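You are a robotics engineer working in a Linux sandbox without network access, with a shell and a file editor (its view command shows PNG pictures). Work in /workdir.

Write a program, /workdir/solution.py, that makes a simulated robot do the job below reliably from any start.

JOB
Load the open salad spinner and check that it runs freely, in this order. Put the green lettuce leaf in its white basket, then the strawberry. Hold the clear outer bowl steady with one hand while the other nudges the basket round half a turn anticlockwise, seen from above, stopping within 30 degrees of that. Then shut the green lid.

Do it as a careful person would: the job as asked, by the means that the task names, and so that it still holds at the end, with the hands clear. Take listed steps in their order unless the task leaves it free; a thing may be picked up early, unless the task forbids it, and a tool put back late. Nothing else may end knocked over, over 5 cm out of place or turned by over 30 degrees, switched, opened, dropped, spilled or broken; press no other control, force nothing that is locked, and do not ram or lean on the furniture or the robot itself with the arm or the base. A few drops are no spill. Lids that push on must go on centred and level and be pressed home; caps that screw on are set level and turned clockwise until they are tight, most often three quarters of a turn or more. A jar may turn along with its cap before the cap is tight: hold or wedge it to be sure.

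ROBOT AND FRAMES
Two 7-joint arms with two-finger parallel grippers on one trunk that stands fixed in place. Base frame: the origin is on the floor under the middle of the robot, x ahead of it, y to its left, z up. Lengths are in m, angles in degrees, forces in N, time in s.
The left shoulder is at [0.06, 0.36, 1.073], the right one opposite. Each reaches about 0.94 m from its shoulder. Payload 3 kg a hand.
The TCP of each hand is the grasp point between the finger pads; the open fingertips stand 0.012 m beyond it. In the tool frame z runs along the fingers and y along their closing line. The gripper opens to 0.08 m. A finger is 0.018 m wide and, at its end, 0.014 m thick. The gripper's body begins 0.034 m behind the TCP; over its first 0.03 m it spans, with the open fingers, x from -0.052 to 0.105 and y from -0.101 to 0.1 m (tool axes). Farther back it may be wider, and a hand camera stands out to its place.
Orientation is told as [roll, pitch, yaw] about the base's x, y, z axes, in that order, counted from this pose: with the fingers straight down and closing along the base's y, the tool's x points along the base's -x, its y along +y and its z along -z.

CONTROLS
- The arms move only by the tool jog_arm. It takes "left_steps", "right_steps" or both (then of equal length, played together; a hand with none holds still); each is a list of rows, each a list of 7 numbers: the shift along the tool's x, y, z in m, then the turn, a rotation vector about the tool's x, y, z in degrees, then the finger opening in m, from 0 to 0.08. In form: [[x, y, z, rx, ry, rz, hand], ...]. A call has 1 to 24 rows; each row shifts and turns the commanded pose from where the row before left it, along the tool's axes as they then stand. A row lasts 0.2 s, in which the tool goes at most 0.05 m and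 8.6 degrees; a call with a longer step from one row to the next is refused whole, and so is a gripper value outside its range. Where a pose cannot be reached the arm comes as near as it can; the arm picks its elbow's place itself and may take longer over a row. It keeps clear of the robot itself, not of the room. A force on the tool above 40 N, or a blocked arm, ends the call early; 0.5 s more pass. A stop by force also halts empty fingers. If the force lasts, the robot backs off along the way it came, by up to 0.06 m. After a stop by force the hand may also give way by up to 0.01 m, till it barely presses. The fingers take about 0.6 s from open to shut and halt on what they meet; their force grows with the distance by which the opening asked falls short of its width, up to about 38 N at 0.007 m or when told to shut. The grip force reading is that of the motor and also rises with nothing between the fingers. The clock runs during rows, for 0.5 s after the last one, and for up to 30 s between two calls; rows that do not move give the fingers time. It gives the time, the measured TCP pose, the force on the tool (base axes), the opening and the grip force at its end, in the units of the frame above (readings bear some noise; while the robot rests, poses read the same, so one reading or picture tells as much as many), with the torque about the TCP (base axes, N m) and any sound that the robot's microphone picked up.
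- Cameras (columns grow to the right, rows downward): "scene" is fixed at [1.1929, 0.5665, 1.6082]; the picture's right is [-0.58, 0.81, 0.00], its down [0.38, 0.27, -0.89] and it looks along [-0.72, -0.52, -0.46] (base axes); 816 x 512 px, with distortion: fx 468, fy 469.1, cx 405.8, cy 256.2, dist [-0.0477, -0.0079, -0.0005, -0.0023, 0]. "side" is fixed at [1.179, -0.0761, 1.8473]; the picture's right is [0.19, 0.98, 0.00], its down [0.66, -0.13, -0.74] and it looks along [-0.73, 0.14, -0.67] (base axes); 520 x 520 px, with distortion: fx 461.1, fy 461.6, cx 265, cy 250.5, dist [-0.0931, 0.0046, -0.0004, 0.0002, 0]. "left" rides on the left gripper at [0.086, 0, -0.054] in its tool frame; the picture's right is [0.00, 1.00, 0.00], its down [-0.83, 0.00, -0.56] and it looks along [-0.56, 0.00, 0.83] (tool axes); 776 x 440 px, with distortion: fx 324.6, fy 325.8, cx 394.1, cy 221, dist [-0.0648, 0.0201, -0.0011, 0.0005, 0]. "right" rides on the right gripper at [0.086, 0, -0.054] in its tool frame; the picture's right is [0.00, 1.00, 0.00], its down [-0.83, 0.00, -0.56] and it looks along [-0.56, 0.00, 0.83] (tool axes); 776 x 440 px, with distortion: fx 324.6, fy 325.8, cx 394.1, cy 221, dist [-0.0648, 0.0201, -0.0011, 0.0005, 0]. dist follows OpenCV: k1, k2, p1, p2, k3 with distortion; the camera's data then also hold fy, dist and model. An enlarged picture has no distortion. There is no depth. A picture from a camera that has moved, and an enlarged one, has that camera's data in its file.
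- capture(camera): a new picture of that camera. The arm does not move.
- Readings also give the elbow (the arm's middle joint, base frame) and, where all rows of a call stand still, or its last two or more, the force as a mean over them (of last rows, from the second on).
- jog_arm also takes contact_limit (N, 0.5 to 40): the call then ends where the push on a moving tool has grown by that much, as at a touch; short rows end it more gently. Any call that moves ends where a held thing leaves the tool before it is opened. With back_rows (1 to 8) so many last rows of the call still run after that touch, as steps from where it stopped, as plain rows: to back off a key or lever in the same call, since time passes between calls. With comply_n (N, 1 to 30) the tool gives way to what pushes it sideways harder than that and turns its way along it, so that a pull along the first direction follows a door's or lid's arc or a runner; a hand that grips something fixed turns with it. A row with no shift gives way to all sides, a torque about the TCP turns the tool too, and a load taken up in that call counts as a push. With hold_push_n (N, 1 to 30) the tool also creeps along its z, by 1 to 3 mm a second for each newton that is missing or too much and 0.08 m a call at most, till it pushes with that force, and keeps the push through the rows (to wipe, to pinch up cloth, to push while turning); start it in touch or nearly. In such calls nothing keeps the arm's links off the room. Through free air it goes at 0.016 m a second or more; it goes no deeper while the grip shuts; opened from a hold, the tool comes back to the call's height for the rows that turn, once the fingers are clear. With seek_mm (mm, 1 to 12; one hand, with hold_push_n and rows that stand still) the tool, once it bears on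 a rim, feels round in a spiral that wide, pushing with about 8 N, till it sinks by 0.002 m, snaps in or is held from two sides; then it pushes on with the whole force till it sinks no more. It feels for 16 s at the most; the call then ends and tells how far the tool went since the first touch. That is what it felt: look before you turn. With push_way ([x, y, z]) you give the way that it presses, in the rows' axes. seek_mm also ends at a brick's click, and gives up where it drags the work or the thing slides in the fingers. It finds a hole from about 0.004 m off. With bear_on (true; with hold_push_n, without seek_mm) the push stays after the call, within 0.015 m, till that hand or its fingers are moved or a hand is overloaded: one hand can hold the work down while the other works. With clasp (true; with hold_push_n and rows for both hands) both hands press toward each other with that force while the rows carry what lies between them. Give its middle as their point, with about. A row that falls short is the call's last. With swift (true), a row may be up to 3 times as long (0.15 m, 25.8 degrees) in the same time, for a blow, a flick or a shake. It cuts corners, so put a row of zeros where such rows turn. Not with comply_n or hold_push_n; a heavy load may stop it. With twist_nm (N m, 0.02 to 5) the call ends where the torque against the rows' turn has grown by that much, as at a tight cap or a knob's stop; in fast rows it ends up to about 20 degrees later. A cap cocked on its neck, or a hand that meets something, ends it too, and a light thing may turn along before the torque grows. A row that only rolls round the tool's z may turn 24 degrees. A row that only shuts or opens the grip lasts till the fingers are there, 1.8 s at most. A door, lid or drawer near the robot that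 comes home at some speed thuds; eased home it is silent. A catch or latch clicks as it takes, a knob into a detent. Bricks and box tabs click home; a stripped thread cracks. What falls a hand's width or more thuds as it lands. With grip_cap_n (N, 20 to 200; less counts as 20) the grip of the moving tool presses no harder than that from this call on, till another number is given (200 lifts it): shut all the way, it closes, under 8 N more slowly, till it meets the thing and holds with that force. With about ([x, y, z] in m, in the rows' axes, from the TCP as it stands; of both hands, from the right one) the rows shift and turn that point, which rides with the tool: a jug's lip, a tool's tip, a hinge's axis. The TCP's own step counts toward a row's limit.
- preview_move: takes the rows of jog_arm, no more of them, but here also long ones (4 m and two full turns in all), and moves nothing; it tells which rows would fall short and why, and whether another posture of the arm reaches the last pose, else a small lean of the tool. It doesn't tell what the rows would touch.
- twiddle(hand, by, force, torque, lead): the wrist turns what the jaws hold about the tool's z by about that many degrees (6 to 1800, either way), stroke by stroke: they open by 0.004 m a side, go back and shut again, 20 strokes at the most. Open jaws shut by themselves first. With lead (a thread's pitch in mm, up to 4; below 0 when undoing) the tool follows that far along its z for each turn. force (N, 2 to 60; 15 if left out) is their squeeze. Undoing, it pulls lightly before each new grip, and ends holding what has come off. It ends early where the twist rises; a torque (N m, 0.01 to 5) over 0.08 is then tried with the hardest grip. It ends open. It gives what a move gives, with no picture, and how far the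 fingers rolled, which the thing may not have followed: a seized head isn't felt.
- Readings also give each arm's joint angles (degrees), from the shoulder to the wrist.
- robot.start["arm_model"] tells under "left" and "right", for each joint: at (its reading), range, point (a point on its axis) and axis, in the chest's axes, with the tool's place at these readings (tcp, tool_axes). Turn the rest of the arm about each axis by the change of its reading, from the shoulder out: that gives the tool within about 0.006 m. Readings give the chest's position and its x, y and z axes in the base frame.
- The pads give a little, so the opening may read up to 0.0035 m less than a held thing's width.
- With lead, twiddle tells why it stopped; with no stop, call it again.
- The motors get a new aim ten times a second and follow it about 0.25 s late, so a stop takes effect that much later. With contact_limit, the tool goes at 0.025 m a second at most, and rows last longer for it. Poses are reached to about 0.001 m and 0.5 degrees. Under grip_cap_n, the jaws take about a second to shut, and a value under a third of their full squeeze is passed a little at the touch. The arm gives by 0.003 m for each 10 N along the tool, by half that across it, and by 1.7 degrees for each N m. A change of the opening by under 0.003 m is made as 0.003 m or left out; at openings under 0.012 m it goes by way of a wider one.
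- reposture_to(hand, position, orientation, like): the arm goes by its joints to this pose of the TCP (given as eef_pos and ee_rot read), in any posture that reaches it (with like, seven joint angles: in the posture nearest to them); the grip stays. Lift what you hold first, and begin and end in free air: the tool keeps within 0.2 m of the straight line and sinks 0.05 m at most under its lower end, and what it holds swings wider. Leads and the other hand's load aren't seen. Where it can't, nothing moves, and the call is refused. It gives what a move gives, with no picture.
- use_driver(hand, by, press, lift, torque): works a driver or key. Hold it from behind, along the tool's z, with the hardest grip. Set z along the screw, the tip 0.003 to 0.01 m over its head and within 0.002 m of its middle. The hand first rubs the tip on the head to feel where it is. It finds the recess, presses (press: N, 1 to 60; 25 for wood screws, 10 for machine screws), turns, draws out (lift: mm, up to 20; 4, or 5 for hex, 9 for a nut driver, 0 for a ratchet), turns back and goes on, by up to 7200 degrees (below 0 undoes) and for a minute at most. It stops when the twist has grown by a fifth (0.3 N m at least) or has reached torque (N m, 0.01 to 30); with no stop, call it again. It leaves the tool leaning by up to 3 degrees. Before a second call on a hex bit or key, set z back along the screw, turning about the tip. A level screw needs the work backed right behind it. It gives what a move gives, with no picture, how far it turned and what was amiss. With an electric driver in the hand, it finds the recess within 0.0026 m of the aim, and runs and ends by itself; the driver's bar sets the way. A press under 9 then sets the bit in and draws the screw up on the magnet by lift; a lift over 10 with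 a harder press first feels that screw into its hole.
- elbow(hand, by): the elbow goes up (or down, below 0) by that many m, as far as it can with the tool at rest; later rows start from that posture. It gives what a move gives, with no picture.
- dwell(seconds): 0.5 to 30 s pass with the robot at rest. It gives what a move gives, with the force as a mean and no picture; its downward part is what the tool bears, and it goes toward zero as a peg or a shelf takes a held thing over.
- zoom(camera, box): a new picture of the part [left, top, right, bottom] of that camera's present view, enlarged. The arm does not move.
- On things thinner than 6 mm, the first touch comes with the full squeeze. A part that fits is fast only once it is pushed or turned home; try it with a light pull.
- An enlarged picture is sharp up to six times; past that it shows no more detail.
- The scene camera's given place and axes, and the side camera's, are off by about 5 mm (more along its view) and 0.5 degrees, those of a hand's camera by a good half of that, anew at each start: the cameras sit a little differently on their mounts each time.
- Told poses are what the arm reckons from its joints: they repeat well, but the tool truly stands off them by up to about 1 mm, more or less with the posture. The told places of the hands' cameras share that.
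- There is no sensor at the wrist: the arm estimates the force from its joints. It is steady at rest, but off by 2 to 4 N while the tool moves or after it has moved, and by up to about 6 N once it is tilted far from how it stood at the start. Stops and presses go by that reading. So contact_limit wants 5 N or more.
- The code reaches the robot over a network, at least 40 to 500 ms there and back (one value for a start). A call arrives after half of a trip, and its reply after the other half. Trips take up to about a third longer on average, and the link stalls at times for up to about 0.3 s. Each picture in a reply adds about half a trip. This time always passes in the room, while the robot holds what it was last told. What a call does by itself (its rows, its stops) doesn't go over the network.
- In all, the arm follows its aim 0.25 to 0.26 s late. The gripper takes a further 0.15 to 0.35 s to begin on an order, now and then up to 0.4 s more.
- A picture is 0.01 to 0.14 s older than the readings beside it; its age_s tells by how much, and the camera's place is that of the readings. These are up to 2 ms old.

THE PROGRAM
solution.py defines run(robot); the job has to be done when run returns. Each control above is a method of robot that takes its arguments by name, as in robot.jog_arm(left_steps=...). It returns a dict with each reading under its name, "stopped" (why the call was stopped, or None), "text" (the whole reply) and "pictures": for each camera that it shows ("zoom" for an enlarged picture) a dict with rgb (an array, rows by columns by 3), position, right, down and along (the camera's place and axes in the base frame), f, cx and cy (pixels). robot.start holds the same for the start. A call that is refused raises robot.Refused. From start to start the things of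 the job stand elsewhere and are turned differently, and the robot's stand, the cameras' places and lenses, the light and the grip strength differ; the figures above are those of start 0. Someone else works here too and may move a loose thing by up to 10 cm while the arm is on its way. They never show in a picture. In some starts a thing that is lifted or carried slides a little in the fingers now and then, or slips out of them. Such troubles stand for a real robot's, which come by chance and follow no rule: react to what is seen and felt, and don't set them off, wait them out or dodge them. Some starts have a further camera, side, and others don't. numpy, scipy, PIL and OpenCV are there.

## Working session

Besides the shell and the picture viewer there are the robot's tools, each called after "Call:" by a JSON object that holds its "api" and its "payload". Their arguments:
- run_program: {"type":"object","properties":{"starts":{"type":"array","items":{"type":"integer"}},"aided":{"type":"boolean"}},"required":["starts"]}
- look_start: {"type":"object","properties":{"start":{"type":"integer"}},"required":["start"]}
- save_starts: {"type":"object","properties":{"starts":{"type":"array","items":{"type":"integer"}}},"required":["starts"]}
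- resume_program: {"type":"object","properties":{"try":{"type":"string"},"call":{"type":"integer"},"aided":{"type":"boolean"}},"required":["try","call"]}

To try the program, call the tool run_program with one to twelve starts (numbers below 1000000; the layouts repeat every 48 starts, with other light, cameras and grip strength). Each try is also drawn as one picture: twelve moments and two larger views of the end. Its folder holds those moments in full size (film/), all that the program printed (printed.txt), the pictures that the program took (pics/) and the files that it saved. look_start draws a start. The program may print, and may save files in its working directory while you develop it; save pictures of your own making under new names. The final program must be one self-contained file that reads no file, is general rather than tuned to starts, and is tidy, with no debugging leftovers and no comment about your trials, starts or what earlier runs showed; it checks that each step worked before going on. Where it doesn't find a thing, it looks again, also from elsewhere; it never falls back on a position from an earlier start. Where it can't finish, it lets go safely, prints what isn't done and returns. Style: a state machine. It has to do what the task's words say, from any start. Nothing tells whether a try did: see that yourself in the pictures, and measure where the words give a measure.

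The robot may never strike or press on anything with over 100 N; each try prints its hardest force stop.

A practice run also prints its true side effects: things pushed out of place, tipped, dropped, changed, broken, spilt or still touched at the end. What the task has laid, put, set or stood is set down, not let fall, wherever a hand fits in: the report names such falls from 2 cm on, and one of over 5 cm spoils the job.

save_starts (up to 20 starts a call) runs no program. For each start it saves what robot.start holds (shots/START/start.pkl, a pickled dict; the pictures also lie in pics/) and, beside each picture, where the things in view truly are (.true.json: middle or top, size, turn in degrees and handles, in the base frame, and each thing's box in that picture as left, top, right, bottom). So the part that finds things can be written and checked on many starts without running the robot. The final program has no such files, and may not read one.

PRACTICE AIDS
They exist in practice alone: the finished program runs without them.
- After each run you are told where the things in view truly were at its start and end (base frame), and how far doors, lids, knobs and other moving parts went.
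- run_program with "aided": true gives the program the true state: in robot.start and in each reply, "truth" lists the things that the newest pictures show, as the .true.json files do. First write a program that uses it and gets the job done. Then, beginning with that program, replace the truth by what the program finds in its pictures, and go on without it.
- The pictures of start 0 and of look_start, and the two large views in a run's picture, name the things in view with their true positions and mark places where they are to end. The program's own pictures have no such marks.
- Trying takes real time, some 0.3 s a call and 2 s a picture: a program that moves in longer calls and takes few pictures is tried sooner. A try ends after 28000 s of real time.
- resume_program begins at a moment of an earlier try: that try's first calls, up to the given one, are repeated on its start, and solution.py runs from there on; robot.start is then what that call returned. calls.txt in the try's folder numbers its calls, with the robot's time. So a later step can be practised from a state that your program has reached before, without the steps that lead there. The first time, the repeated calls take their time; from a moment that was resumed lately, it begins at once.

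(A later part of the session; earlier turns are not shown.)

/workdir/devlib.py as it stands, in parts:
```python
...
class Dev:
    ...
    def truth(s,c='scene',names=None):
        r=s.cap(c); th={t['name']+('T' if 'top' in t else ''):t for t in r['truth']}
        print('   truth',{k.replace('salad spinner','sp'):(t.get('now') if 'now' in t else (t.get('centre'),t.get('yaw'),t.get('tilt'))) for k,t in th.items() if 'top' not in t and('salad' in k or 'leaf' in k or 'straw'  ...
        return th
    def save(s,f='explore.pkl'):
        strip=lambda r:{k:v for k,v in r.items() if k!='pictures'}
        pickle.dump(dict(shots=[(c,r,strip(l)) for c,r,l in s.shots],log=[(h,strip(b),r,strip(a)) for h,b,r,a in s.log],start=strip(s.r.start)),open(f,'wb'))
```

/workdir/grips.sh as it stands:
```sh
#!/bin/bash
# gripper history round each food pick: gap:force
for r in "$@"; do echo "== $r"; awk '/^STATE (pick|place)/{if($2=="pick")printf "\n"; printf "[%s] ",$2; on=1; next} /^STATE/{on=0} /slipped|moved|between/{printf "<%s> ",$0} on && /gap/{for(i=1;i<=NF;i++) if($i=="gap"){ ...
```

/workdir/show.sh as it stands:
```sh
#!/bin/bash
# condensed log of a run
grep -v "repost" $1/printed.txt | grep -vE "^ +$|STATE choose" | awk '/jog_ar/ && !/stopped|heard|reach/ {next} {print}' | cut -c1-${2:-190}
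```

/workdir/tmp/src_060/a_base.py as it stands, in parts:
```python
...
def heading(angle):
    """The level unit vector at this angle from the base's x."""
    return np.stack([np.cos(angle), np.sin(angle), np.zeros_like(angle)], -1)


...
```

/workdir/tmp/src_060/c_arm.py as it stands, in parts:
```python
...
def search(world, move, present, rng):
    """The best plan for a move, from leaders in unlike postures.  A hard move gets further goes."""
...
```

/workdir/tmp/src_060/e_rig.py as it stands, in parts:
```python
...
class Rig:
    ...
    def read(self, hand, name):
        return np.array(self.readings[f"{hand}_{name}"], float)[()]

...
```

```bash
cd /workdir && ./show.sh runs/062_start648 | head -70; ./grips.sh runs/062_start648 runs/*_start552; ls runs/*_start552 runs/062_start648 runs/062_start648/pics | head -80; ./show.sh runs/053_start552 | head -30
```

```text
        truth leaf ([0.826, -0.133, 0.904], 168.0, 0) | strawberry ([0.536, 0.407, 0.914], -174.0, 0) | spinner ([0.617, 0.041, 0.964], -177.0, 0) | basket -0.0 | lid 105.0
STATE survey 0.0
    spinner score 3.59
    spinner [0.6165 0.0476] -87.1 ERR [-0.5 -0.4] -0.5
    food lettuce leaf [ 0.8271 -0.1444] 85 w 2.92 eyes 3 ERR [  1.1 -11.4] 7
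    food strawberry [0.5339 0.4077] 0 w 4.02 eyes 4 ERR [-2.1  0.7] 84
STATE pick 0.0
    plan grasping right cost 15.25 fault 0.0000 [ 2.615  0.894  0.    -0.     0.003 -0.002  0.008] [ -57.   86.   84.  102.  -74.   33. -198.]
    plan placing right cost 2.11 fault 0.0004 [ 1.934  0.163 -0.284  0.007  0.002  0.962] [ 13.  25.  32.  85. -31.  64. -59.]
    plan grasping left cost 21.83 fault 0.0431 [-2.58  -0.825  0.     0.005  0.008 -0.008  0.011] [ 16.  47.  19.  77.  38.  23. -70.]
    food lettuce leaf [ 0.8234 -0.1428] 78 w 0.86 eyes 1 ERR [-2.6 -9.8] -0
    plan grasping right cost 11.29 fault 0.0004 [ 2.751  0.884  0.     0.    -0.008 -0.004  0.   ] [ -59.   87.   85.  104.  -74.   35. -198.]
    food lettuce leaf [ 0.8232 -0.143 ] 78 w 0.85 eyes 1 ERR [ -2.8 -10. ] -0
        forces 0.7 0.6 0.1 0.1
pick: the lettuce leaf is not between the fingers
STATE recover 137.6
        truth leaf ([0.835, -0.116, 0.904], 165.0, 0)
STATE survey 141.6
    spinner score 1.19
    spinner [0.6165 0.0476] -87.1 ERR [-0.5 -0.4] -0.5
    food lettuce leaf [ 0.833  -0.1249] 75 w 3.04 eyes 3 ERR [-2.  -8.9] -0
    food strawberry [0.5369 0.4052] 0 w 3.25 eyes 3 ERR [ 0.9 -1.8] 84
STATE pick 141.6
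    plan grasping right cost 19.44 fault 0.0000 [ 2.604  0.883  0.    -0.005  0.005  0.027  0.017] [ -48.   66.   68.  100.  -64.   15. -185.]
    plan placing right cost 2.37 fault 0.0003 [ 1.616  0.214 -0.255  0.001  0.002  0.964] [ 30.  26.  13.  79. -26.  73. -46.]
    plan grasping left cost 22.07 fault 0.0370 [-2.372 -0.764  0.     0.001  0.023  0.004  0.039] [ 13.  54.  23.  72.  21.  23. -57.]
    food lettuce leaf [ 0.8323 -0.1254] 75 w 0.85 eyes 1 ERR [-2.7 -9.4] -0
    plan grasping right cost 19.31 fault 0.0000 [ 2.604  0.883  0.    -0.005  0.005  0.027  0.017] [ -48.   66.   68.  100.  -64.   15. -185.]
    food lettuce leaf [ 0.8322 -0.1261] 75 w 0.84 eyes 1 ERR [ -2.8 -10.1] -0
        forces 0.6 0.3 0.0
pick: the lettuce leaf is not between the fingers
STATE recover 287.1
        truth leaf ([0.848, -0.105, 0.904], 154.0, 0)
STATE survey 291.1
    spinner score 1.19
    spinner [0.6165 0.0476] -87.1 ERR [-0.5 -0.4] -0.5
    food lettuce leaf [ 0.8428 -0.1145] 64 w 3.08 eyes 3 ERR [-5.2 -9.5] -0
    food strawberry [0.5364 0.4052] 0 w 3.27 eyes 3 ERR [ 0.4 -1.8] 84
STATE pick 291.1
    plan grasping right cost 9.70 fault 0.0000 [ 2.831  0.888  0.    -0.    -0.005  0.021  0.026] [ -49.   85.   80.   95.  -84.   29. -181.]
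    plan placing right cost 2.24 fault 0.0000 [ 1.852  0.317 -0.298 -0.003  0.002  0.964] [ 18.  27.  30.  82. -39.  71. -53.]
    plan grasping left cost 24.91 fault 0.0512 [-2.313 -0.686  0.    -0.    -0.019 -0.045  0.005] [ 10.  50.  28.  68.  12.  38. -56.]
    food lettuce leaf [ 0.8427 -0.1144] 64 w 0.85 eyes 1 ERR [-5.3 -9.4] -0
    plan grasping right cost 9.56 fault 0.0005 [ 2.831  0.888  0.    -0.    -0.005  0.021  0.026] [ -48.   82.   78.   95.  -81.   26. -182.]
    food lettuce leaf [ 0.8425 -0.1149] 64 w 0.85 eyes 1 ERR [-5.5 -9.9] -0
        forces 0.6 0.5 0.6 0.3 0.5
pick: the lettuce leaf is not between the fingers
STATE recover 412.0
        truth leaf ([0.86, -0.09, 0.904], 151.0, 0)
STATE survey 416.2
    spinner score 1.15
    spinner [0.6165 0.0476] -87.1 ERR [-0.5 -0.4] -0.5
    food lettuce leaf [ 0.8547 -0.099 ] 66 w 2.91 eyes 3 ERR [-5.3 -9. ] 5
    food strawberry [0.5365 0.4051] 0 w 3.27 eyes 3 ERR [ 0.5 -1.9] 84
STATE pick 416.2
    plan grasping right cost 13.36 fault 0.0017 [ 3.167  0.94   0.    -0.003 -0.016 -0.021  0.017] [-11.  40.  24.  92.  58.  37.  74.]
    plan placing right cost 2.41 fault 0.0000 [ 2.733  0.438  0.316 -0.007 -0.001  0.968] [ 24.  27.  26.  79. -40.  88. -99.]
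    plan grasping left cost 31.26 fault 0.0541 [-2.192 -0.693  0.    -0.001  0.021 -0.042  0.02 ] [ 18.  47.  11.  73.  34.  36. -69.]
    food lettuce leaf [ 0.8555 -0.0996] 66 w 0.78 eyes 1 ERR [-4.5 -9.6] 5
    plan grasping right cost 12.81 fault 0.0017 [ 3.167  0.94   0.    -0.003 -0.016 -0.021  0.017] [-11.  40.  24.  91.  58.  38.  74.]
    food lettuce leaf [ 0.8548 -0.1001] 66 w 0.82 eyes 1 ERR [ -5.2 -10.1] 5
        forces 1.0 1.0 1.0 0.7 0.9
        forces 1.2 1.3 1.4 1.4 0.8
STATE place 481.0
    REFUSED swing
        truth leaf ([0.616, 0.008, 1.097], 53.0, 32)
    ring score 0.45
    spinner [0.6169 0.0477] -87.1 ERR [-0.1 -0.3] -0.5
    plan placing right cost 2.04 fault 0.0000 [ 2.733  0.438  0.316 -0.007 -0.001  0.968] [ 24.  27.  25.  79. -40.  88. -99.]
        truth leaf ([0.617, 0.009, 0.952], 53.0, 32)
== runs/062_start648

[pick] 40.9:0.3 46.2:0.0 43.0:0.1 40.3:0.1 45.1:0.0 42.3:0.0 39.2:0.0 44.1:0.1 41.3:0.1 38.1:0.3 43.0:0.1 40.3:0.0 37.4:0.3 42.3:0.1 39.2:0.0 36.4:0.2 41.3:0.1 38.1:0.0 35.3:0.7 <pick: the lettuce leaf is not between the fingers> 
[pick] 40.9:0.6 46.2:0.0 43.0:0.0 40.3:0.1 45.1:0.1 42.0:0.1 39.2:0.1 44.1:0.1 40.9:0.1 38.1:0.3 43.0:0.0 40.3:0.0 37.1:0.1 42.3:0.0 39.2:0.0 36.4:0.4 41.3:0.1 38.1:0.0 35.3:0.1 <pick: the lettuce leaf is not between the fingers> 
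[pick] 41.3:0.6 46.2:0.0 43.4:0.0 40.6:0.0 45.5:0.0 42.3:0.0 39.5:0.0 44.4:0.0 41.6:0.1 38.5:0.1 43.4:0.1 40.6:0.0 37.4:0.1 42.3:0.1 39.5:0.0 36.7:0.3 41.6:0.0 38.5:0.0 35.7:0.0 40.6:0.2 37.4:0.0 34.7:0.1 <pick: the lettuce leaf is not between the fingers> 
[pick] 43.7:0.3 48.6:0.2 45.8:0.1 43.0:1.0 47.9:0.0 45.1:0.1 42.7:1.2 42.7:1.4 [place] r42.7:1.5 r42.7:1.3 r42.7:1.9 r42.7:1.2 r42.7:1.3 42.7:0.8 
[pick] 29.0:0.5 34.3:0.0 31.1:0.1 28.7:1.0 28.7:1.3 [place] r28.7:1.1 r28.7:1.4 28.7:1.2 40.6:0.0 40.6:0.0 
== runs/058_start552

[pick] 42.0:0.4 47.0:0.2 44.1:0.1 41.4:0.8 46.4:0.0 43.5:0.1 40.9:1.2 40.9:2.0 [place] r40.9:1.3 r40.9:1.2 r40.9:1.7 r40.9:1.3 r40.9:0.7 r40.9:1.3 40.9:1.6 
[pick] 29.4:0.8 34.2:0.0 31.3:0.0 29.0:1.3 29.0:1.4 [place] r29.0:1.4 r29.0:1.2 29.0:1.9 40.9:0.1 40.9:0.1 
runs/058_start552:
calls.txt
film
film.png
pics
printed.txt
solution.py

runs/062_start648:
calls.txt
film
film.png
pics
printed.txt
solution.py

runs/062_start648/pics:
000_left.json
000_left.png
000_right.json
000_right.png
000_scene.json
000_scene.png
000_side.json
000_side.png
015_right.json
015_right.png
017_right.json
017_right.png
117_scene.json
117_scene.png
118_side.json
118_side.png
119_left.json
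119_left.png
120_right.json
120_right.png
125_right.json
125_right.png
127_right.json
127_right.png
241_scene.json
241_scene.png
242_side.json
242_side.png
243_left.json
243_left.png
244_right.json
244_right.png
249_right.json
249_right.png
252_right.json
252_right.png
340_scene.json
340_scene.png
341_side.json
341_side.png
342_left.json
342_left.png
343_right.json
343_right.png
352_right.json
352_right.png
354_right.json
354_right.png
391_right.json
391_right.png
393_right.json
393_right.png
398_right.json
398_right.png
406_left.json
406_left.png
408_left.json
408_left.png
410_left.json
410_left.png
439_left.json
439_left.png
441_left.jsongrep: runs/053_start552/printed.txt: No such file or directory
```

```bash
cd /workdir && ./show.sh runs/058_start552 | head -24; python - <<'E'
from PIL import Image
d='runs/062_start648/'
ims=[Image.open(d+'pics/'+n) for n in ('000_scene.png','017_right.png','340_scene.png','354_right.png')]
W=Image.new('RGB',(816*2,512*2))
for i,im in enumerate(ims): W.paste(im,((i%2)*816,(i//2)*512))
W.save('tmp/v648.png')
E
ls runs/062_start648/film
```

```text
        truth leaf ([0.826, -0.133, 0.904], 168.0, 0) | strawberry ([0.536, 0.407, 0.914], -174.0, 0) | spinner ([0.617, 0.041, 0.964], -177.0, 0) | basket -0.0 | lid 105.0
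STATE survey 0.0
    spinner score 3.48
    spinner [0.6151 0.0466] -86.1 ERR [-1.9 -1.4] 0.5
    food lettuce leaf [ 0.8247 -0.1456] 82 w 3.00 eyes 3 ERR [ -1.3 -12.6] 4
    food strawberry [0.5323 0.4093] 0 w 4.21 eyes 4 ERR [-3.7  2.3] 84
STATE pick 0.0
    plan grasping right cost 13.94 fault 0.0000 [ 2.672  0.889  0.     0.    -0.006 -0.006  0.021] [ -56.   87.   83.  102.  -75.   33. -197.]
    plan placing right cost 2.13 fault 0.0003 [ 1.587  0.241 -0.291 -0.001  0.002  0.963] [ 22.  27.  23.  79. -33.  75. -41.]
    plan grasping left cost 23.02 fault 0.0427 [-2.542 -0.818  0.     0.005 -0.008 -0.055  0.029] [ 19.  47.  21.  79.  34.  19. -65.]
    food lettuce leaf [ 0.8249 -0.1416] 82 w 0.83 eyes 1 ERR [-1.1 -8.6] 4
    plan grasping right cost 13.33 fault 0.0001 [ 2.672  0.889  0.     0.    -0.006 -0.006  0.021] [ -55.   84.   81.  102.  -72.   30. -198.]
    food lettuce leaf [ 0.8243 -0.142 ] 82 w 0.83 eyes 1 ERR [-1.7 -9. ] 4
        forces 0.8 0.9 1.1 0.5 1.0
        forces 1.2 1.4 1.2 1.1 1.4
STATE place 138.8
        truth leaf ([0.61, 0.084, 1.112], 72.0, 36)
        truth leaf ([0.65, 0.042, 1.097], 21.0, 39)
    ring score 0.29
    spinner [0.6177 0.0471] -86.1 ERR [ 0.7 -0.9] 0.5
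    plan placing right cost 1.59 fault 0.0001 [ 1.587  0.241 -0.291 -0.001  0.002  0.963] [ 22.  28.  23.  78. -33.  75. -41.]
        truth leaf ([0.652, 0.042, 0.947], 21.0, 39)
STATE inspect 163.5
    plan looking right cost 0.52 fault 0.0000 [-0.988  0.079  2.273  0.285] [ 27.  28.  25.  79. -41.  83. -72.]
00_0s.png
01_42s.png
02_74s.png
03_96s.png
04_135s.png
05_189s.png
06_259s.png
07_343s.png
08_464s.png
09_544s.png
10_637s.png
11_713s.png
```

View /workdir/tmp/v648.png

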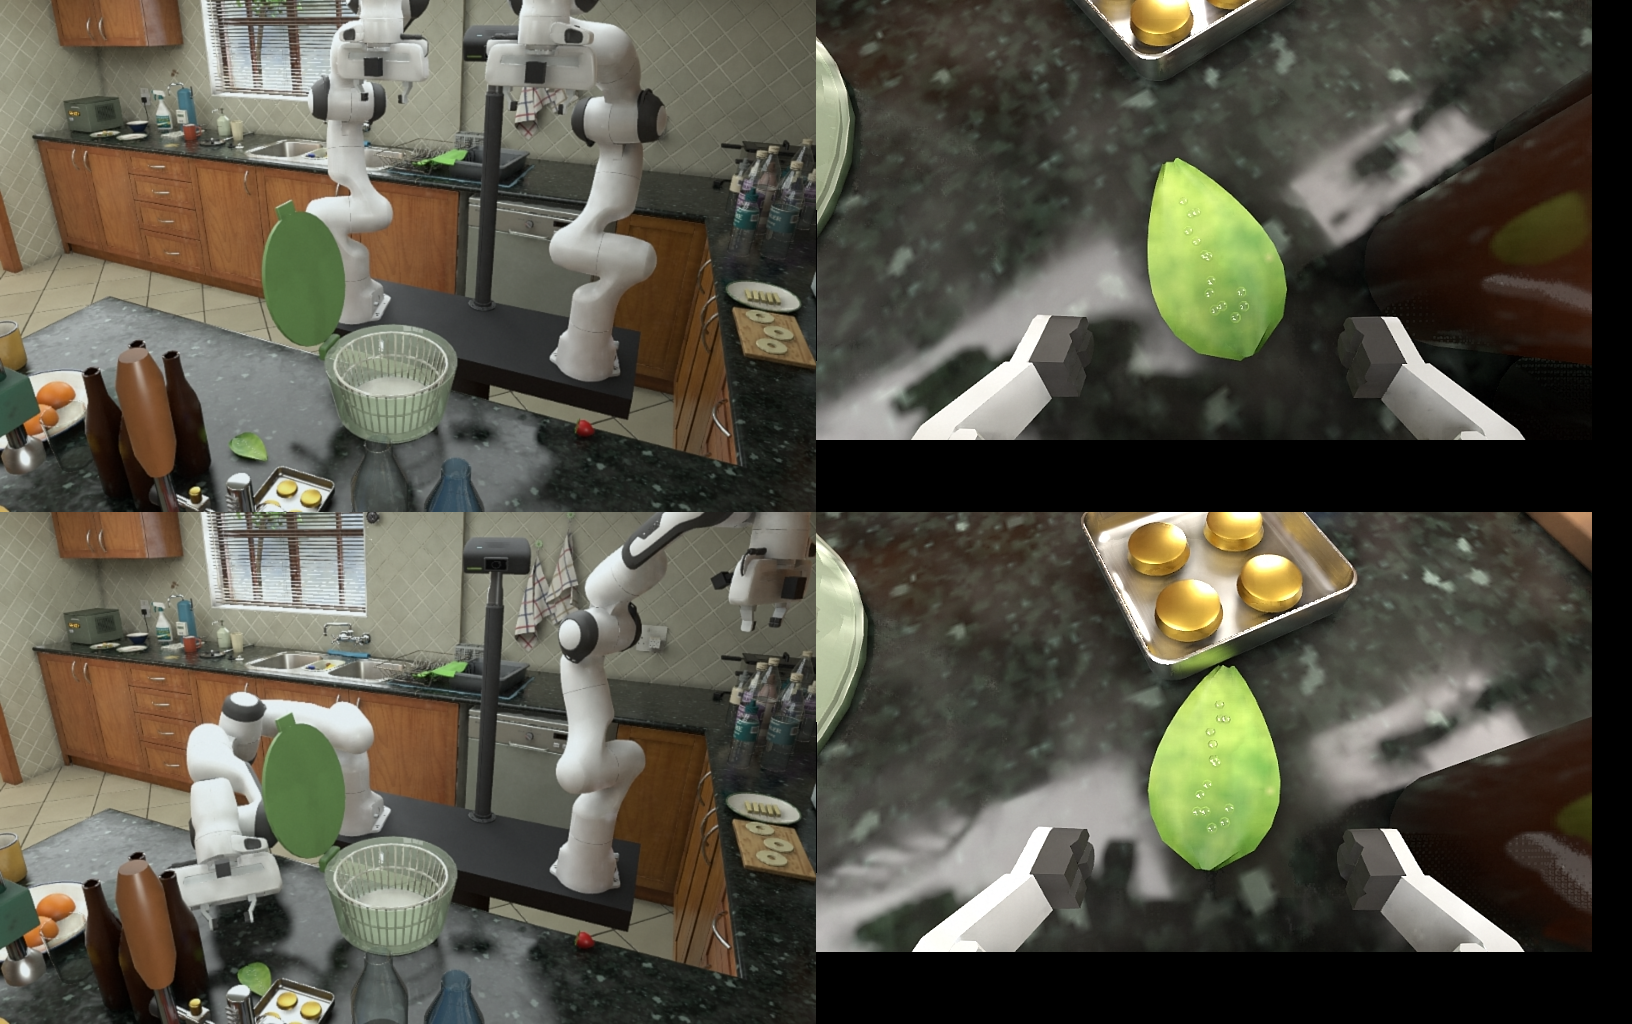

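```bash
cd /workdir && cat > t57.py <<'E'
import re,glob,numpy as np
rows=[]
for f in sorted(glob.glob('runs/0[3-9]*_start*/printed.txt')):
    L=open(f).read().split('\n'); truth=None; plan=None; seen=None; state=None; at=None; gap=None; first=None; seen0=None
    def flush(ok):
        global plan
        if plan is None or truth is None or at is None or first is None: return
        yaw,pitch=plan[0],plan[1]
        b=np.radians(truth[1]+90); b=np.array([np.cos(b),np.sin(b)])
        hy=np.radians(seen0)+yaw; h=np.array([np.cos(hy),np.sin(hy)])
        # tool z horizontal = -sin(pitch)*heading(yaw)
        fw=-np.sign(pitch)*h; p=abs(pitch)
        corner=at[:2]+fw*(0.0115*np.sin(p)-0.009*np.cos(p))*(p>0.12)
        ask=(np.degrees(hy-np.radians(truth[1]+90))+90)%180-90
        rows.append((f.split('/')[1],np.degrees(p),ask,(at[:2]-truth[0][:2])@b*1000,(corner-truth[0][:2])@b*1000,fw@b,first*1000,gap*1000,ok))
        plan=None
    for l in L:
        m=re.search(r'truth leaf \(\[(.*?)\], (\S+),',l)
        if m and (state!='pick' or first is None): truth=(np.array([float(x) for x in m[1].split(',')]),float(m[2]))
        m=re.match(r'STATE (\w+)',l)
        if m:
            if state=='pick' and isleaf: flush(m[1]=='place')
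            state=m[1]; isleaf=False; first=None; plan=None; at=None
        if state!='pick': continue
        m=re.search(r'food lettuce leaf \[.*?\] (\S+) w',l)
        if m: isleaf=True; seen=float(m[1])
        m=re.search(r'plan grasping \w+ cost \S+ fault \S+ \[(.*?)\]',l)
        if m: plan=[float(x) for x in m[1].split()]; seen0=seen
        m=re.search(r'jog_ar at \[(.*?)\].*gap (\S+)/\S+ (\S+) N',l)
        if m:
            p=np.array([float(x) for x in m[1].split()])
            if p[2]<0.925:
                at=p; gap=float(m[2])
                if first is None and float(m[3])>=0.3 and gap<0.06: first=gap
                if first is None and gap<0.036: first=gap
for r in sorted(rows,key=lambda r:r[1]): print('%-14s pitch %3.0f askew %4.0f tcp %5.1f corner %5.1f fw.b %5.2f first %.1f gap %.1f %s'%r)
E
python t57.py
```

```text
040_start8     pitch   0 askew   -2 tcp   5.1 corner   5.1 fw.b  1.00 first 43.1 gap 42.6 True
042_start19    pitch   0 askew    9 tcp  15.0 corner  15.0 fw.b  0.99 first 43.2 gap 42.4 True
051_start76    pitch   1 askew   -2 tcp  14.9 corner  14.9 fw.b  1.00 first 43.5 gap 42.5 True
043_start53    pitch   1 askew   -1 tcp  15.8 corner  15.8 fw.b  1.00 first 43.3 gap 42.8 True
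039_start8     pitch   1 askew   -2 tcp   4.6 corner   4.6 fw.b -1.00 first 43.1 gap 42.3 True
039_start4     pitch   1 askew    1 tcp   5.2 corner   5.2 fw.b  1.00 first 43.2 gap 43.2 True
036_start17    pitch   2 askew   -1 tcp   3.5 corner   3.5 fw.b  1.00 first 43.8 gap 43.2 True
032_start5     pitch   2 askew   -1 tcp  15.9 corner  15.9 fw.b -1.00 first 43.2 gap 42.7 True
043_start65    pitch   2 askew   -2 tcp   5.6 corner   5.6 fw.b  1.00 first 43.4 gap 42.5 True
047_start96    pitch   2 askew    0 tcp   6.7 corner   6.7 fw.b -1.00 first 43.9 gap 42.8 True
042_start16    pitch   2 askew    0 tcp   7.5 corner   7.5 fw.b  1.00 first 43.4 gap 42.9 True
062_start933   pitch   2 askew   -1 tcp  14.7 corner  14.7 fw.b -1.00 first 43.1 gap 42.7 True
042_start22    pitch   2 askew   -3 tcp  14.3 corner  14.3 fw.b  1.00 first 43.2 gap 42.7 True
040_start10    pitch   3 askew   -1 tcp   6.2 corner   6.2 fw.b  1.00 first 43.2 gap 42.1 True
054_start496   pitch   3 askew    2 tcp   6.4 corner   6.4 fw.b  1.00 first 43.2 gap 42.6 True
042_start23    pitch   3 askew   -1 tcp  14.4 corner  14.4 fw.b -1.00 first 43.4 gap 42.8 True
047_start113   pitch   3 askew    0 tcp   6.0 corner   6.0 fw.b  1.00 first 43.3 gap 42.9 True
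058_start549   pitch   4 askew    3 tcp  14.5 corner  14.5 fw.b  1.00 first 43.1 gap 42.6 True
042_start15    pitch   4 askew   -1 tcp   6.2 corner   6.2 fw.b  1.00 first 51.0 gap 42.5 True
062_start653   pitch   4 askew    5 tcp  14.8 corner  14.8 fw.b  1.00 first 43.2 gap 42.6 True
062_start641   pitch   5 askew   -1 tcp   5.3 corner   5.3 fw.b  1.00 first 43.3 gap 42.8 True
040_start14    pitch   6 askew    1 tcp   6.6 corner   6.6 fw.b -1.00 first 43.2 gap 42.7 True
032_start1     pitch   7 askew   -2 tcp  14.0 corner  14.0 fw.b  1.00 first 43.5 gap 42.9 True
036_start1     pitch   7 askew   -2 tcp  12.7 corner  12.7 fw.b  1.00 first 43.5 gap 42.3 True
047_start104   pitch   8 askew   -1 tcp   7.4 corner  14.7 fw.b -1.00 first 43.5 gap 42.8 True
051_start28    pitch   9 askew   -5 tcp  14.2 corner   7.1 fw.b  1.00 first 43.2 gap 42.7 True
043_start49    pitch  12 askew   -3 tcp  13.3 corner   6.9 fw.b  1.00 first 43.1 gap 42.6 True
039_start9     pitch  12 askew    5 tcp  14.6 corner   8.3 fw.b  1.00 first 42.6 gap 42.0 True
062_start654   pitch  13 askew   30 tcp  21.4 corner  26.8 fw.b -0.87 first 42.0 gap 40.3 True
058_start558   pitch  13 askew   21 tcp  15.2 corner  20.9 fw.b -0.94 first 41.4 gap 40.9 True
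062_start702   pitch  14 askew   24 tcp  16.8 corner  22.2 fw.b -0.91 first 49.1 gap 41.0 True
051_start78    pitch  14 askew   20 tcp  15.1 corner  20.6 fw.b -0.94 first 59.5 gap 40.9 True
058_start510   pitch  14 askew   21 tcp  13.3 corner  18.8 fw.b -0.93 first 41.3 gap 41.0 True
036_start18    pitch  15 askew    6 tcp  13.9 corner   8.1 fw.b  0.99 first 43.5 gap 42.2 True
047_start99    pitch  15 askew    6 tcp   6.8 corner  12.5 fw.b -0.99 first 43.2 gap 42.3 True
040_start3     pitch  15 askew    4 tcp   7.1 corner  12.8 fw.b -1.00 first 43.2 gap 42.7 True
036_start7     pitch  16 askew   -4 tcp  15.3 corner   9.7 fw.b  1.00 first 43.1 gap 42.7 True
047_start114   pitch  16 askew    7 tcp  14.8 corner   9.2 fw.b  0.99 first 42.4 gap 42.1 True
040_start11    pitch  16 askew    3 tcp   6.7 corner  12.2 fw.b -1.00 first 43.2 gap 42.0 True
039_start0     pitch  16 askew    3 tcp   7.3 corner  12.8 fw.b -1.00 first 43.1 gap 42.8 True
043_start55    pitch  16 askew   -8 tcp  16.1 corner  10.7 fw.b  0.99 first 43.2 gap 42.4 True
062_start642   pitch  16 askew    7 tcp  15.5 corner  10.1 fw.b  0.99 first 49.0 gap 42.5 True
036_start21    pitch  16 askew   -7 tcp  15.9 corner  10.5 fw.b  0.99 first 43.2 gap 42.7 True
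054_start487   pitch  16 askew   -8 tcp  12.8 corner   7.4 fw.b  0.99 first 43.0 gap 42.1 True
047_start96    pitch  17 askew    5 tcp   4.8 corner  10.1 fw.b -1.00 first 43.2 gap 42.5 True
054_start501   pitch  18 askew   -7 tcp  14.9 corner   9.9 fw.b  0.99 first 43.2 gap 42.4 True
043_start66    pitch  18 askew    8 tcp  14.0 corner   9.0 fw.b  0.99 first 47.2 gap 42.5 True
047_start117   pitch  18 askew   -8 tcp  15.1 corner  10.1 fw.b  0.99 first 43.2 gap 42.3 True
062_start837   pitch  18 askew   -6 tcp  16.8 corner  11.8 fw.b  0.99 first 43.2 gap 42.6 True
060_start693   pitch  18 askew   -9 tcp  15.6 corner  10.6 fw.b  0.99 first 42.6 gap 42.1 True
060_start741   pitch  18 askew   -7 tcp  19.0 corner  14.0 fw.b  0.99 first 42.9 gap 42.2 True
060_start789   pitch  18 askew   -9 tcp  15.6 corner  10.7 fw.b  0.99 first 43.3 gap 42.5 True
043_start69    pitch  18 askew   -7 tcp  16.5 corner  11.5 fw.b  0.99 first 42.7 gap 42.2 True
058_start597   pitch  18 askew   -8 tcp  19.4 corner  14.5 fw.b  0.99 first 42.2 gap 41.5 True
062_start885   pitch  18 askew   -8 tcp  17.0 corner  12.1 fw.b  0.99 first 43.2 gap 42.5 True
062_start933   pitch  18 askew   -8 tcp  17.2 corner  12.3 fw.b  0.99 first 42.5 gap 41.8 True
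040_start12    pitch  18 askew  -11 tcp   5.4 corner  10.2 fw.b -0.98 first 42.5 gap 41.0 True
060_start645   pitch  18 askew   -7 tcp  15.6 corner  10.8 fw.b  0.99 first 43.2 gap 42.5 True
042_start20    pitch  19 askew   15 tcp  13.8 corner   9.1 fw.b  0.97 first 52.0 gap 41.4 True
047_start100   pitch  20 askew  -14 tcp   3.5 corner   8.0 fw.b -0.97 first 42.2 gap 41.6 True
058_start589   pitch  32 askew   22 tcp   5.1 corner   6.5 fw.b -0.93 first 42.0 gap 40.9 True
036_start13    pitch  32 askew   21 tcp   5.2 corner   6.6 fw.b -0.93 first 41.3 gap 40.8 True
039_start13    pitch  32 askew   22 tcp   4.5 corner   5.8 fw.b -0.93 first 41.3 gap 40.8 True
047_start109   pitch  34 askew   21 tcp   4.2 corner   5.3 fw.b -0.93 first 41.4 gap 40.8 True
062_start637   pitch  34 askew   23 tcp  -4.2 corner  -3.2 fw.b -0.92 first 35.5 gap 35.2 True
058_start493   pitch  34 askew   21 tcp   7.5 corner   8.5 fw.b -0.93 first 41.0 gap 41.0 True
043_start54    pitch  34 askew   27 tcp   9.0 corner   8.0 fw.b  0.89 first 41.3 gap 41.0 True
058_start541   pitch  34 askew   23 tcp  -1.2 corner  -0.2 fw.b -0.92 first 41.5 gap 40.6 True
032_start2     pitch  36 askew  -10 tcp   9.3 corner   8.7 fw.b  0.98 first 42.6 gap 42.6 True
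043_start50    pitch  36 askew  -12 tcp   8.1 corner   7.6 fw.b  0.98 first 41.3 gap 41.0 True
058_start606   pitch  45 askew  -20 tcp  10.8 corner   9.0 fw.b -0.94 first 41.8 gap 41.0 True
051_start30    pitch  48 askew  -51 tcp   5.0 corner   3.4 fw.b -0.62 first 42.0 gap 30.2 False
062_start648   pitch  51 askew  -31 tcp  18.3 corner  15.6 fw.b -0.86 first 40.9 gap 35.3 False
062_start648   pitch  51 askew  -22 tcp  13.9 corner  11.0 fw.b -0.92 first 40.9 gap 35.3 False
058_start606   pitch  51 askew  -53 tcp   7.0 corner   5.0 fw.b -0.60 first 58.1 gap 35.0 False
062_start648   pitch  51 askew  -18 tcp  14.6 corner  11.5 fw.b -0.95 first 41.3 gap 34.7 False
058_start552   pitch  51 askew  -23 tcp  11.8 corner   8.8 fw.b -0.92 first 42.0 gap 40.9 True
032_start6     pitch  52 askew   42 tcp  14.7 corner  17.4 fw.b  0.75 first 41.3 gap 41.3 True
051_start30    pitch  53 askew  -21 tcp  12.0 corner   8.6 fw.b -0.94 first 41.4 gap 41.2 True
058_start534   pitch  53 askew   28 tcp   9.9 corner  13.2 fw.b  0.88 first 47.9 gap 41.6 True
054_start493   pitch  54 askew    6 tcp  19.2 corner  15.2 fw.b -0.99 first 35.3 gap 30.5 False
054_start510   pitch  54 askew  -18 tcp   7.8 corner   4.1 fw.b -0.95 first 41.7 gap 41.0 True
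062_start648   pitch  54 askew    6 tcp  17.8 corner  13.8 fw.b -0.99 first 43.7 gap 42.7 True
054_start510   pitch  54 askew  -58 tcp   3.7 corner   1.5 fw.b -0.53 first 41.3 gap 30.4 False
```

```bash
cd /workdir && grep -n "def sightings" -A75 src/b_vision.py | head -150
```

```text
218:def sightings(view, food, spinner, ground=COUNTER_Z):
219-    """Patches of the picture that have this food's colour, and about its size if they lie on the ground."""
220-    hidden = hidden_by_lid(view, spinner)
221-    mask = (view.leafy & ~hidden if food is LEAF else view.red).astype(np.uint8)
222-    bridge = 3 if food is LEAF else int(0.008 * view.focal[0] / (view.position[2] - ground)) | 3      # spans a sepal
223-    mask = cv2.morphologyEx(mask, cv2.MORPH_CLOSE, np.ones((bridge, bridge)))
224-    mask = cv2.morphologyEx(mask, cv2.MORPH_OPEN, np.ones((2, 2)))
225-    count, labels, stats, _ = cv2.connectedComponentsWithStats(mask)
226-    near_lid = cv2.dilate(hidden.astype(np.uint8), np.ones((3, 3))) > 0
227-    found = []
228-    for label in np.flatnonzero(stats[:, cv2.CC_STAT_AREA] >= 20)[1:]:
229-        patch = (labels == label).astype(np.uint8)
230-        if food is BERRY:
231-            cv2.fillConvexPoly(patch, cv2.convexHull(cv2.findNonZero(patch)), 1)
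232-        rows, columns = np.nonzero(patch)
233-        pixels = np.c_[columns, rows] - 0.5
234-        rays = view.rays(pixels)
235-        if unit(rays)[:, 2].max() > -0.05:
236-            continue
237-        depth = (ground + food.height / 2 - view.position[2]) / rays[:, 2]
238-        if food is LEAF:
239-            points = view.position + depth[:, None] * rays
240-            position = np.average(points, 0, depth ** 3)
241-            spread, axes = np.linalg.eigh(np.cov(points[:, :2].T, aweights=depth ** 3))
242-            misfit = np.log(4 * np.sqrt(spread + 1e-9) / (food.width, food.length)) / (0.35, 0.25)
243-            axis = np.arctan2(axes[1, 1], axes[0, 1])
244-            skew = np.average(((points - position) @ heading(axis)) ** 3, 0, depth ** 3) / spread[1] ** 1.5
245-            position = position - np.clip(0.036 * skew, -0.01, 0.01) * heading(axis)      # to its widest place
246-        else:
247-            solid = norm(rays) ** -3 / view.focal.prod()
248-            sight = unit(np.average(unit(rays), 0, solid))
249-            distance = (ground + food.height / 2 - view.position[2]) / sight[2]
250-            position = view.position + distance * sight
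251-            axis = berry_axis(view, position, pixels) if distance < 0.3 else None
252-            outline = 4 * np.sqrt(np.linalg.eigvalsh(np.cov(unit(rays).T))[1:] + 1e-9)
253-            sizes = np.r_[2 * np.sqrt(solid.sum() / np.pi), outline] * distance
254-            misfit = np.log(sizes / (0.029, 0.027, 0.032)) / 0.3
255-        cut = near_lid[rows, columns].any() or not view.shows(pixels).all()
256-        weight = np.exp(-0.5 * (misfit ** 2).sum()) * (0.5 if cut else 1.0)
257-        if weight > 0.02 and position[0] > 0.1 and norm(position[:2]) < 1.25:
258-            found.append(Sighting(position, axis or 0.0, weight, axis is not None))
259-    return found
260-
261-
262-def find_food(views, food, spinner):
263-    """The place on the counter where most pictures agree that the food lies, or None."""
264-    seen = [(s, view) for view in views for s in sightings(view, food, spinner)
265-            if 0.1 < norm(s.position[:2] - spinner.centre[:2]) < 0.8]
266-    best = None
267-    for one, _ in seen:
268-        group = [(s, view) for s, view in seen if norm(s.position - one.position) < 0.04]
269-        eyes = len({tuple(view.position.round(1)) for _, view in group})
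270-        support = sum(s.weight for s, _ in group) + 0.3 * (eyes - 1)
271-        if support > 0.3 and (best is None or support > best.weight):
272-            trust = np.array([s.weight * ((view.position - s.position)[2] / norm(view.position - s.position) ** 2) ** 2
273-                              * (0.3 if view.fixed else 1.0) for s, view in group])
274-            axis = trust @ [s.axis_known * np.exp(2j * s.axis) for s, _ in group]
275-            position = np.average([s.position for s, _ in group], 0, trust)
276-            best = Sighting(position, np.angle(axis) / 2, support, axis != 0, eyes)
277-    return best
278-
279-
280-def between_fingers(view, food, position, rot):
281-    """Whether a hand's own picture shows this food between its pads."""
282-    spots = position + grid(*[np.linspace(-0.008, 0.008, 5)] * 2, [0.005]) @ rot.T
283-    return view.sample(view.colour_of(food).astype(np.float32), view.project(spots)).mean() > 0.15
284-
285-
286-class Contents:
287-    """What a picture from above shows in the basket, mapped by radius and bearing."""
288-    RADII, BEARINGS = np.arange(0.001, 0.088, 0.002), rad(np.arange(360.0))
289-    SPOTS = RADII[:, None, None] * heading(BEARINGS)
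290-    AREAS = RADII[:, None] * 0.002 * rad(1)
291-
292-    def __init__(self, view, spinner):
293-        self.centre, self.maps = spinner.centre, {}
```

```bash
cd /workdir && for r in 062_start641 062_start933 062_start653 062_start637 062_start654; do echo == $r; grep -E "truth leaf|food lettuce|plan grasping|STATE pla" runs/$r/printed.txt | sed '/STATE pla/q' | cut -c1-150;  awk '/jog_ar/ && /0\.91[0-9]*\]/{print; exit}' runs/$r/printed.txt; done
```

```text
== 062_start641
        truth leaf ([0.565, -0.283, 0.904], 68.0, 0) | strawberry ([0.938, 0.303, 0.914], 102.0, 0) | spinner ([0.727, 0.04, 0.964], -18.0, 0) | baske
    food lettuce leaf [ 0.5596 -0.2808] -22 w 4.19 eyes 4 ERR [-5.4  2.2] -0
    plan grasping right cost 0.36 fault 0.0000 [-0.011  0.081  0.    -0.     0.007  0.003  0.   ] [ -2.  -2.  10. 127.   3.  59.  30.]
    food lettuce leaf [ 0.56   -0.2804] -22 w 0.83 eyes 1 ERR [-5.   2.6] -0
    plan grasping right cost 0.15 fault 0.0000 [-0.011  0.081  0.    -0.     0.007  0.003  0.   ] [  6.  -1.   2. 127.   3.  59.  30.]
    food lettuce leaf [ 0.5601 -0.2804] -22 w 0.82 eyes 1 ERR [-4.9  2.6] -0
STATE place 53.0
        20.6 right jog_ar at [ 0.5601 -0.2807  0.9134] off [-0.2 -0.2 -0.3] F [-1.4 -0.1 -0.1] gap 0.0800/0.0800 0.0 N 
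== 062_start933
        truth leaf ([0.733, -0.27, 0.904], -46.0, 0) | strawberry ([0.741, 0.407, 0.914], 150.0, 0) | spinner ([0.654, 0.201, 0.964], 9.0, 0) | basket
    food lettuce leaf [ 0.7396 -0.2638] 42 w 3.99 eyes 4 ERR [6.6 6.2] -2
    plan grasping right cost 2.96 fault 0.0000 [-0.112 -0.317  0.    -0.     0.001  0.007  0.   ] [ 18.  14. -13. 113.  20.  39. -44.]
    food lettuce leaf [ 0.7473 -0.2574] 42 w 0.80 eyes 1 ERR [14.3 12.6] -2
    plan grasping right cost 2.66 fault 0.0000 [-0.112 -0.317  0.    -0.     0.001  0.007  0.   ] [ 16.  15. -10. 111.  18.  39. -42.]
    food lettuce leaf [ 0.7495 -0.256 ] 42 w 0.69 eyes 1 ERR [16.5 14. ] -2
STATE place 68.6
        20.3 right jog_ar at [ 0.7456 -0.2586  0.9156] off [-0.5 -0.2  0.3] F [1.3 0.8 1.3] gap 0.0801/0.0800 0.0 N 
== 062_start653
        truth leaf ([0.699, -0.224, 0.904], -137.0, 0) | strawberry ([0.773, 0.357, 0.914], -93.0, 0) | spinner ([0.614, 0.166, 0.964], 8.0, 0) | bask
    food lettuce leaf [ 0.7054 -0.2317] -45 w 4.48 eyes 4 ERR [ 6.4 -7.7] 2
    plan grasping right cost 0.61 fault 0.0000 [ 0.061 -0.072  0.    -0.     0.    -0.003  0.01 ] [  7.  19.   6. 102.  -6.  57.  57.]
    food lettuce leaf [ 0.7089 -0.2355] -45 w 0.84 eyes 1 ERR [  9.9 -11.5] 2
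    plan grasping right cost 0.37 fault 0.0000 [ 0.061 -0.072  0.    -0.     0.    -0.003  0.01 ] [  8.  20.   4. 101.  -6.  57.  56.]
    food lettuce leaf [ 0.71   -0.2358] -45 w 0.80 eyes 1 ERR [ 11.  -11.8] 2
STATE place 67.7
        21.1 right jog_ar at [ 0.7084 -0.2355  0.9136] off [-0.  -0.4 -0. ] F [-1.8 -0.5  0.5] gap 0.0800/0.0800 0.0 N 
== 062_start637
        truth leaf ([0.805, -0.265, 0.904], 96.0, 0) | strawberry ([0.683, 0.195, 0.914], 88.0, 0) | spinner ([0.781, -0.072, 0.964], -177.0, 0) | bas
    food lettuce leaf [ 0.8004 -0.2656] 6 w 1.51 eyes 3 ERR [-4.6 -0.6] 0
    plan grasping right cost 7.38 fault 0.0006 [ 0.292 -0.563  0.    -0.     0.028 -0.018  0.015] [-38.  25.  42. 119. -12.  12. -15.]
    plan grasping left cost 38.16 fault 0.0764 [-0.754 -0.999  0.    -0.008  0.052 -0.056  0.006] [ 59.  55. -18.  82.   8. -12.  10.]
    food lettuce leaf [ 0.8082 -0.257 ] 12 w 0.87 eyes 1 ERR [3.2 8. ] 6
    plan grasping right cost 11.06 fault 0.0006 [ 0.306 -0.562  0.    -0.003  0.047  0.004  0.03 ] [-35.  26.  40. 120.  -4.  11. -28.]
    food lettuce leaf [ 0.8141 -0.2541] 12 w 0.79 eyes 1 ERR [ 9.1 10.9] 6
    plan grasping right cost 10.43 fault 0.0031 [ 0.299 -0.586  0.    -0.003  0.033 -0.013  0.022] [-33.  27.  39. 117.   1.  12. -32.]
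    food lettuce leaf [ 0.811  -0.2555] 12 w 0.67 eyes 1 ERR [6.  9.5] 6
STATE place 151.3
        33.5 right jog_ar at [ 0.8086 -0.2561  0.9161] off [-0.2 -0.1  0.1] F [-0.8 -2.1  1.1] gap 0.0800/0.0800 0.0 N 
== 062_start654
        truth leaf ([0.79, -0.352, 0.904], -174.0, 0) | strawberry ([0.661, 0.288, 0.914], 158.0, 0) | spinner ([0.626, -0.133, 0.964], -177.0, 0) | b
    food lettuce leaf [ 0.7837 -0.3554] -86 w 2.09 eyes 2 ERR [-6.3 -3.4] -2
    plan grasping right cost 9.24 fault 0.0113 [ 0.296  0.252  0.     0.     0.004 -0.028  0.018] [-49.  70.  84.  72. -55.  90.  90.]
    plan grasping left cost 9.92 fault 0.1369 [ 0.247 -0.934  0.    -0.001 -0.028 -0.05   0.009] [ 32.  74.  35.  36.  -1.  29. -43.]
    food lettuce leaf [ 0.7933 -0.3614] -84 w 0.86 eyes 1 ERR [ 3.3 -9.4] 0
    plan grasping right cost 29.09 fault 0.0027 [ 0.523  0.224  0.     0.008  0.008 -0.022  0.035] [-43.  81.  96.  61. -72. 103.  76.]
    plan grasping left cost 25.07 fault 0.1416 [ 0.242 -0.878  0.    -0.008  0.052 -0.001  0.003] [ 24.  76.  39.  41.  -4.  28. -45.]
    food lettuce leaf [ 0.7935 -0.3642] -84 w 0.85 eyes 1 ERR [  3.5 -12.2] 0
    plan grasping right cost 28.55 fault 0.0027 [ 0.523  0.224  0.     0.008  0.008 -0.022  0.035] [-43.  78.  91.  61. -67. 100.  75.]
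    food lettuce leaf [ 0.793 -0.364] -84 w 0.84 eyes 1 ERR [  3. -12.] 0
STATE place 172.7
        46.7 right jog_ar at [ 0.7949 -0.3728  0.9146] off [-0.2  0.2 -0.1] F [-0.1 -1.1  3.7] gap 0.0800/0.0800 0.0 N 
```

```bash
cd /workdir && sed -n 1,75p src/b_vision.py; cat devlib.py | head -40; cat runs/062_start641/pics/000_right.json | head -c 900
```

```text
# ---------------------------------------------------------------- vision

# Where the dark pad meets the light finger, on the open finger at +y (tool frame).
PAD_EDGES = np.array([[[0.0062, 0.05074, 0.0072], [0.0062, 0.05082, -0.0036]],
                      [[0.0062, 0.04724, -0.0068], [0.0062, 0.04224, -0.0118]]])


class View:
    """One picture with its camera and the colour maps drawn from it."""

    def __init__(self, picture, shift=0.0, fixed=False):
        self.position = np.asarray(picture["position"]) + shift
        self.axes = np.array([picture[k] for k in ("right", "down", "along")])
        self.focal = np.array([picture["f"], picture.get("fy", picture["f"])])
        self.middle = np.array([picture["cx"], picture["cy"]])
        self.dist = np.array(picture.get("dist", np.zeros(5)), float)
        self.fixed = fixed
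        self.rgb = cv2.GaussianBlur(np.asarray(picture["rgb"], np.float32), (0, 0), 0.7)
        hue, saturation, value = cv2.split(cv2.cvtColor(self.rgb, cv2.COLOR_RGB2HSV))
        self.light = np.log(self.rgb.min(2) + 15)
        self.green = (np.clip((32 - np.abs(hue - 94)) / 6, 0, 1) * np.clip((saturation - 0.2) / 0.12, 0, 1)
                      * np.clip((value - 35) / 20, 0, 1))
        self.leafy = (np.abs(hue - 88) < 26) & (saturation > 0.3) & (value > 70)
        self.sepals = (np.abs(hue - 95) < 35) & (saturation > 0.42) & (value > 25)
        self.red = ((hue < 9) | (hue > 340)) & (saturation > 0.5) & (value > 50)

    def colour_of(self, food):
        return self.leafy if food is LEAF else self.red

    def project(self, points):
        """Pixel places of points; those out of the lens's field land far outside the picture."""
        d = (points - self.position) @ self.axes.T
        depth = np.maximum(d[..., 2], 1e-3)
        x, y = d[..., 0] / depth, d[..., 1] / depth
        r2 = np.minimum(x * x + y * y, 2.5)
        k1, k2, p1, p2, k3 = self.dist
        scale = 1 + r2 * (k1 + r2 * (k2 + r2 * k3))
        inside = r2 < 2.5
        bent = np.stack([x * scale + inside * (2 * p1 * x * y + p2 * (r2 + 2 * x * x)),
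                         y * scale + inside * (2 * p2 * x * y + p1 * (r2 + 2 * y * y))], -1)
        return np.clip(self.middle + self.focal * bent, -2e4, 2e4)

    def rays(self, pixels):
        """Directions through pixels, of unit depth."""
        matrix = np.array([[self.focal[0], 0, self.middle[0]], [0, self.focal[1], self.middle[1]], [0, 0, 1]])
        flat = cv2.undistortPoints(np.asarray(pixels, float).reshape(-1, 1, 2), matrix, self.dist)[:, 0]
        return np.c_[flat, np.ones(len(flat))] @ self.axes

    def shows(self, pixels):
        return ((pixels > 1) & (pixels < np.array(self.light.shape[::-1]) - 2)).all(-1)

    @staticmethod
    def sample(image, pixels):
        return map_coordinates(image, [pixels[..., 1], pixels[..., 0]], output=np.float32, order=1, mode="nearest")

    def across(self, points, tangents):
        """Pixel places of points on a curve, and the curve's unit normals in the picture."""
        pixels = self.project(points)
        way = unit(self.project(points + 1e-3 * tangents) - pixels)
        return pixels, np.stack([way[..., 1], -way[..., 0]], -1)

    def pixels_for(self, size, points):
        return np.maximum(size * self.focal[0] / norm(points - self.position), 1.5)[..., None]


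def climb(score, start, spans, rounds, count=7):
    """The best point of score, by ever finer grids round the best one so far."""
    best, spans = np.array(start, float), np.array(spans, float)
    for _ in range(rounds):
        tried = best + grid(*(np.linspace(-s, s, count) for s in spans))
        values = score(tried)
        best, spans = tried[np.argmax(values)], spans * 3 / count
    return best, values.max()


import numpy as np, pickle
from scipy.spatial.transform import Rotation as Rot
R0=np.diag([-1.,1,-1])
def ori(rpy): return Rot.from_euler('xyz',rpy,degrees=True).as_matrix()@R0
def rot(axis,deg): a=np.array(axis,float); return Rot.from_rotvec(a/np.linalg.norm(a)*np.radians(deg)).as_matrix()
class Dev:
    def __init__(s,robot):
        s.r=robot; s.last=robot.start; s.shots=[]; s.log=[]; s.g={h:robot.start[h+'_finger_gap'] for h in('left','right')}
    def pose(s,h): return np.array(s.last[h+'_eef_pos']),ori(s.last[h+'_ee_rot'])
    def show(s,h,tag=''):
        r=s.last; print(tag,h,'t',r['time_s'],r[h+'_eef_pos'],r[h+'_ee_rot'],'F',r[h+'_wrist_force'],'gap',r[h+'_finger_gap'],r[h+'_grasp_force'],r['stopped'] or '', *[l for l in r['text'].split('\n') if 'sound' in l or 'hear' in l])
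    def path(s,h,poses,g=None,step=0.04,astep=8,tag='',quiet=False,**kw):
        if g is not None: s.g[h]=g
        p0,Ra=s.pose(h); rows=[]
        for p,R in poses:
            p=np.array(p,float); rv=Rot.from_matrix(Ra.T@R).as_rotvec()
            n=int(max(np.linalg.norm(p-p0)/step,np.degrees(np.linalg.norm(rv))/astep))+1
            for i in range(n):
                Ri=Ra@Rot.from_rotvec(rv*i/n).as_matrix()
                rows.append([float(x) for x in [*(Ri.T@(p-p0)/n),*np.degrees(rv/n),s.g[h]]])
            p0,Ra=p,R
        for i in range(0,len(rows),24):
            b=s.last; s.last=s.r.jog_arm(**{h+'_steps':rows[i:i+24]},**kw); s.log.append((h,b,rows[i:i+24],s.last))
            if s.last['stopped']: break
        if not quiet: s.show(h,tag)
        return s.last
    def go(s,h,p,R=None,g=None,**kw):
        return s.path(h,[(p,s.pose(h)[1] if R is None else R)],g,**kw)
    def grip(s,h,g,**kw):
        s.g[h]=g; s.last=s.r.jog_arm(**{h+'_steps':[[0,0,0,0,0,0,g]]*4},**kw); s.show(h,'grip %.4f'%g)
    def dwell(s,h,t=0.5): s.last=s.r.dwell(seconds=t); s.show(h,'dwell')
    def cap(s,c):
        r=s.r.capture(camera=c); s.shots.append((c,r,s.last)); return r
    def zoom(s,c,b):
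        r=s.r.zoom(camera=c,box=b); s.shots.append(('zoom',r,s.last)); return r
    def truth(s,c='scene',names=None):
        r=s.cap(c); th={t['name']+('T' if 'top' in t else ''):t for t in r['truth']}
        print('   truth',{k.replace('salad spinner','sp'):(t.get('now') if 'now' in t else (t.get('centre'),t.get('yaw'),t.get('tilt'))) for k,t in th.items() if 'top' not in t and('salad' in k or 'leaf' in k or 'straw' in k)})
        return th
    def save(s,f='explore.pkl'):
{"position": [0.3639, -0.1784, 1.4551], "right": [-0.0025, 1.0, -0.0021], "down": [0.8266, 0.0032, 0.5629], "along": [0.5629, -0.0003, -0.8266], "f": 324.6, "cx": 394.1, "cy": 221.0, "fy": 325.8, "dist": [-0.0648, 0.0201, -0.0011, 0.0005, 0], "model": "radial", "age_s": 0.041}
```

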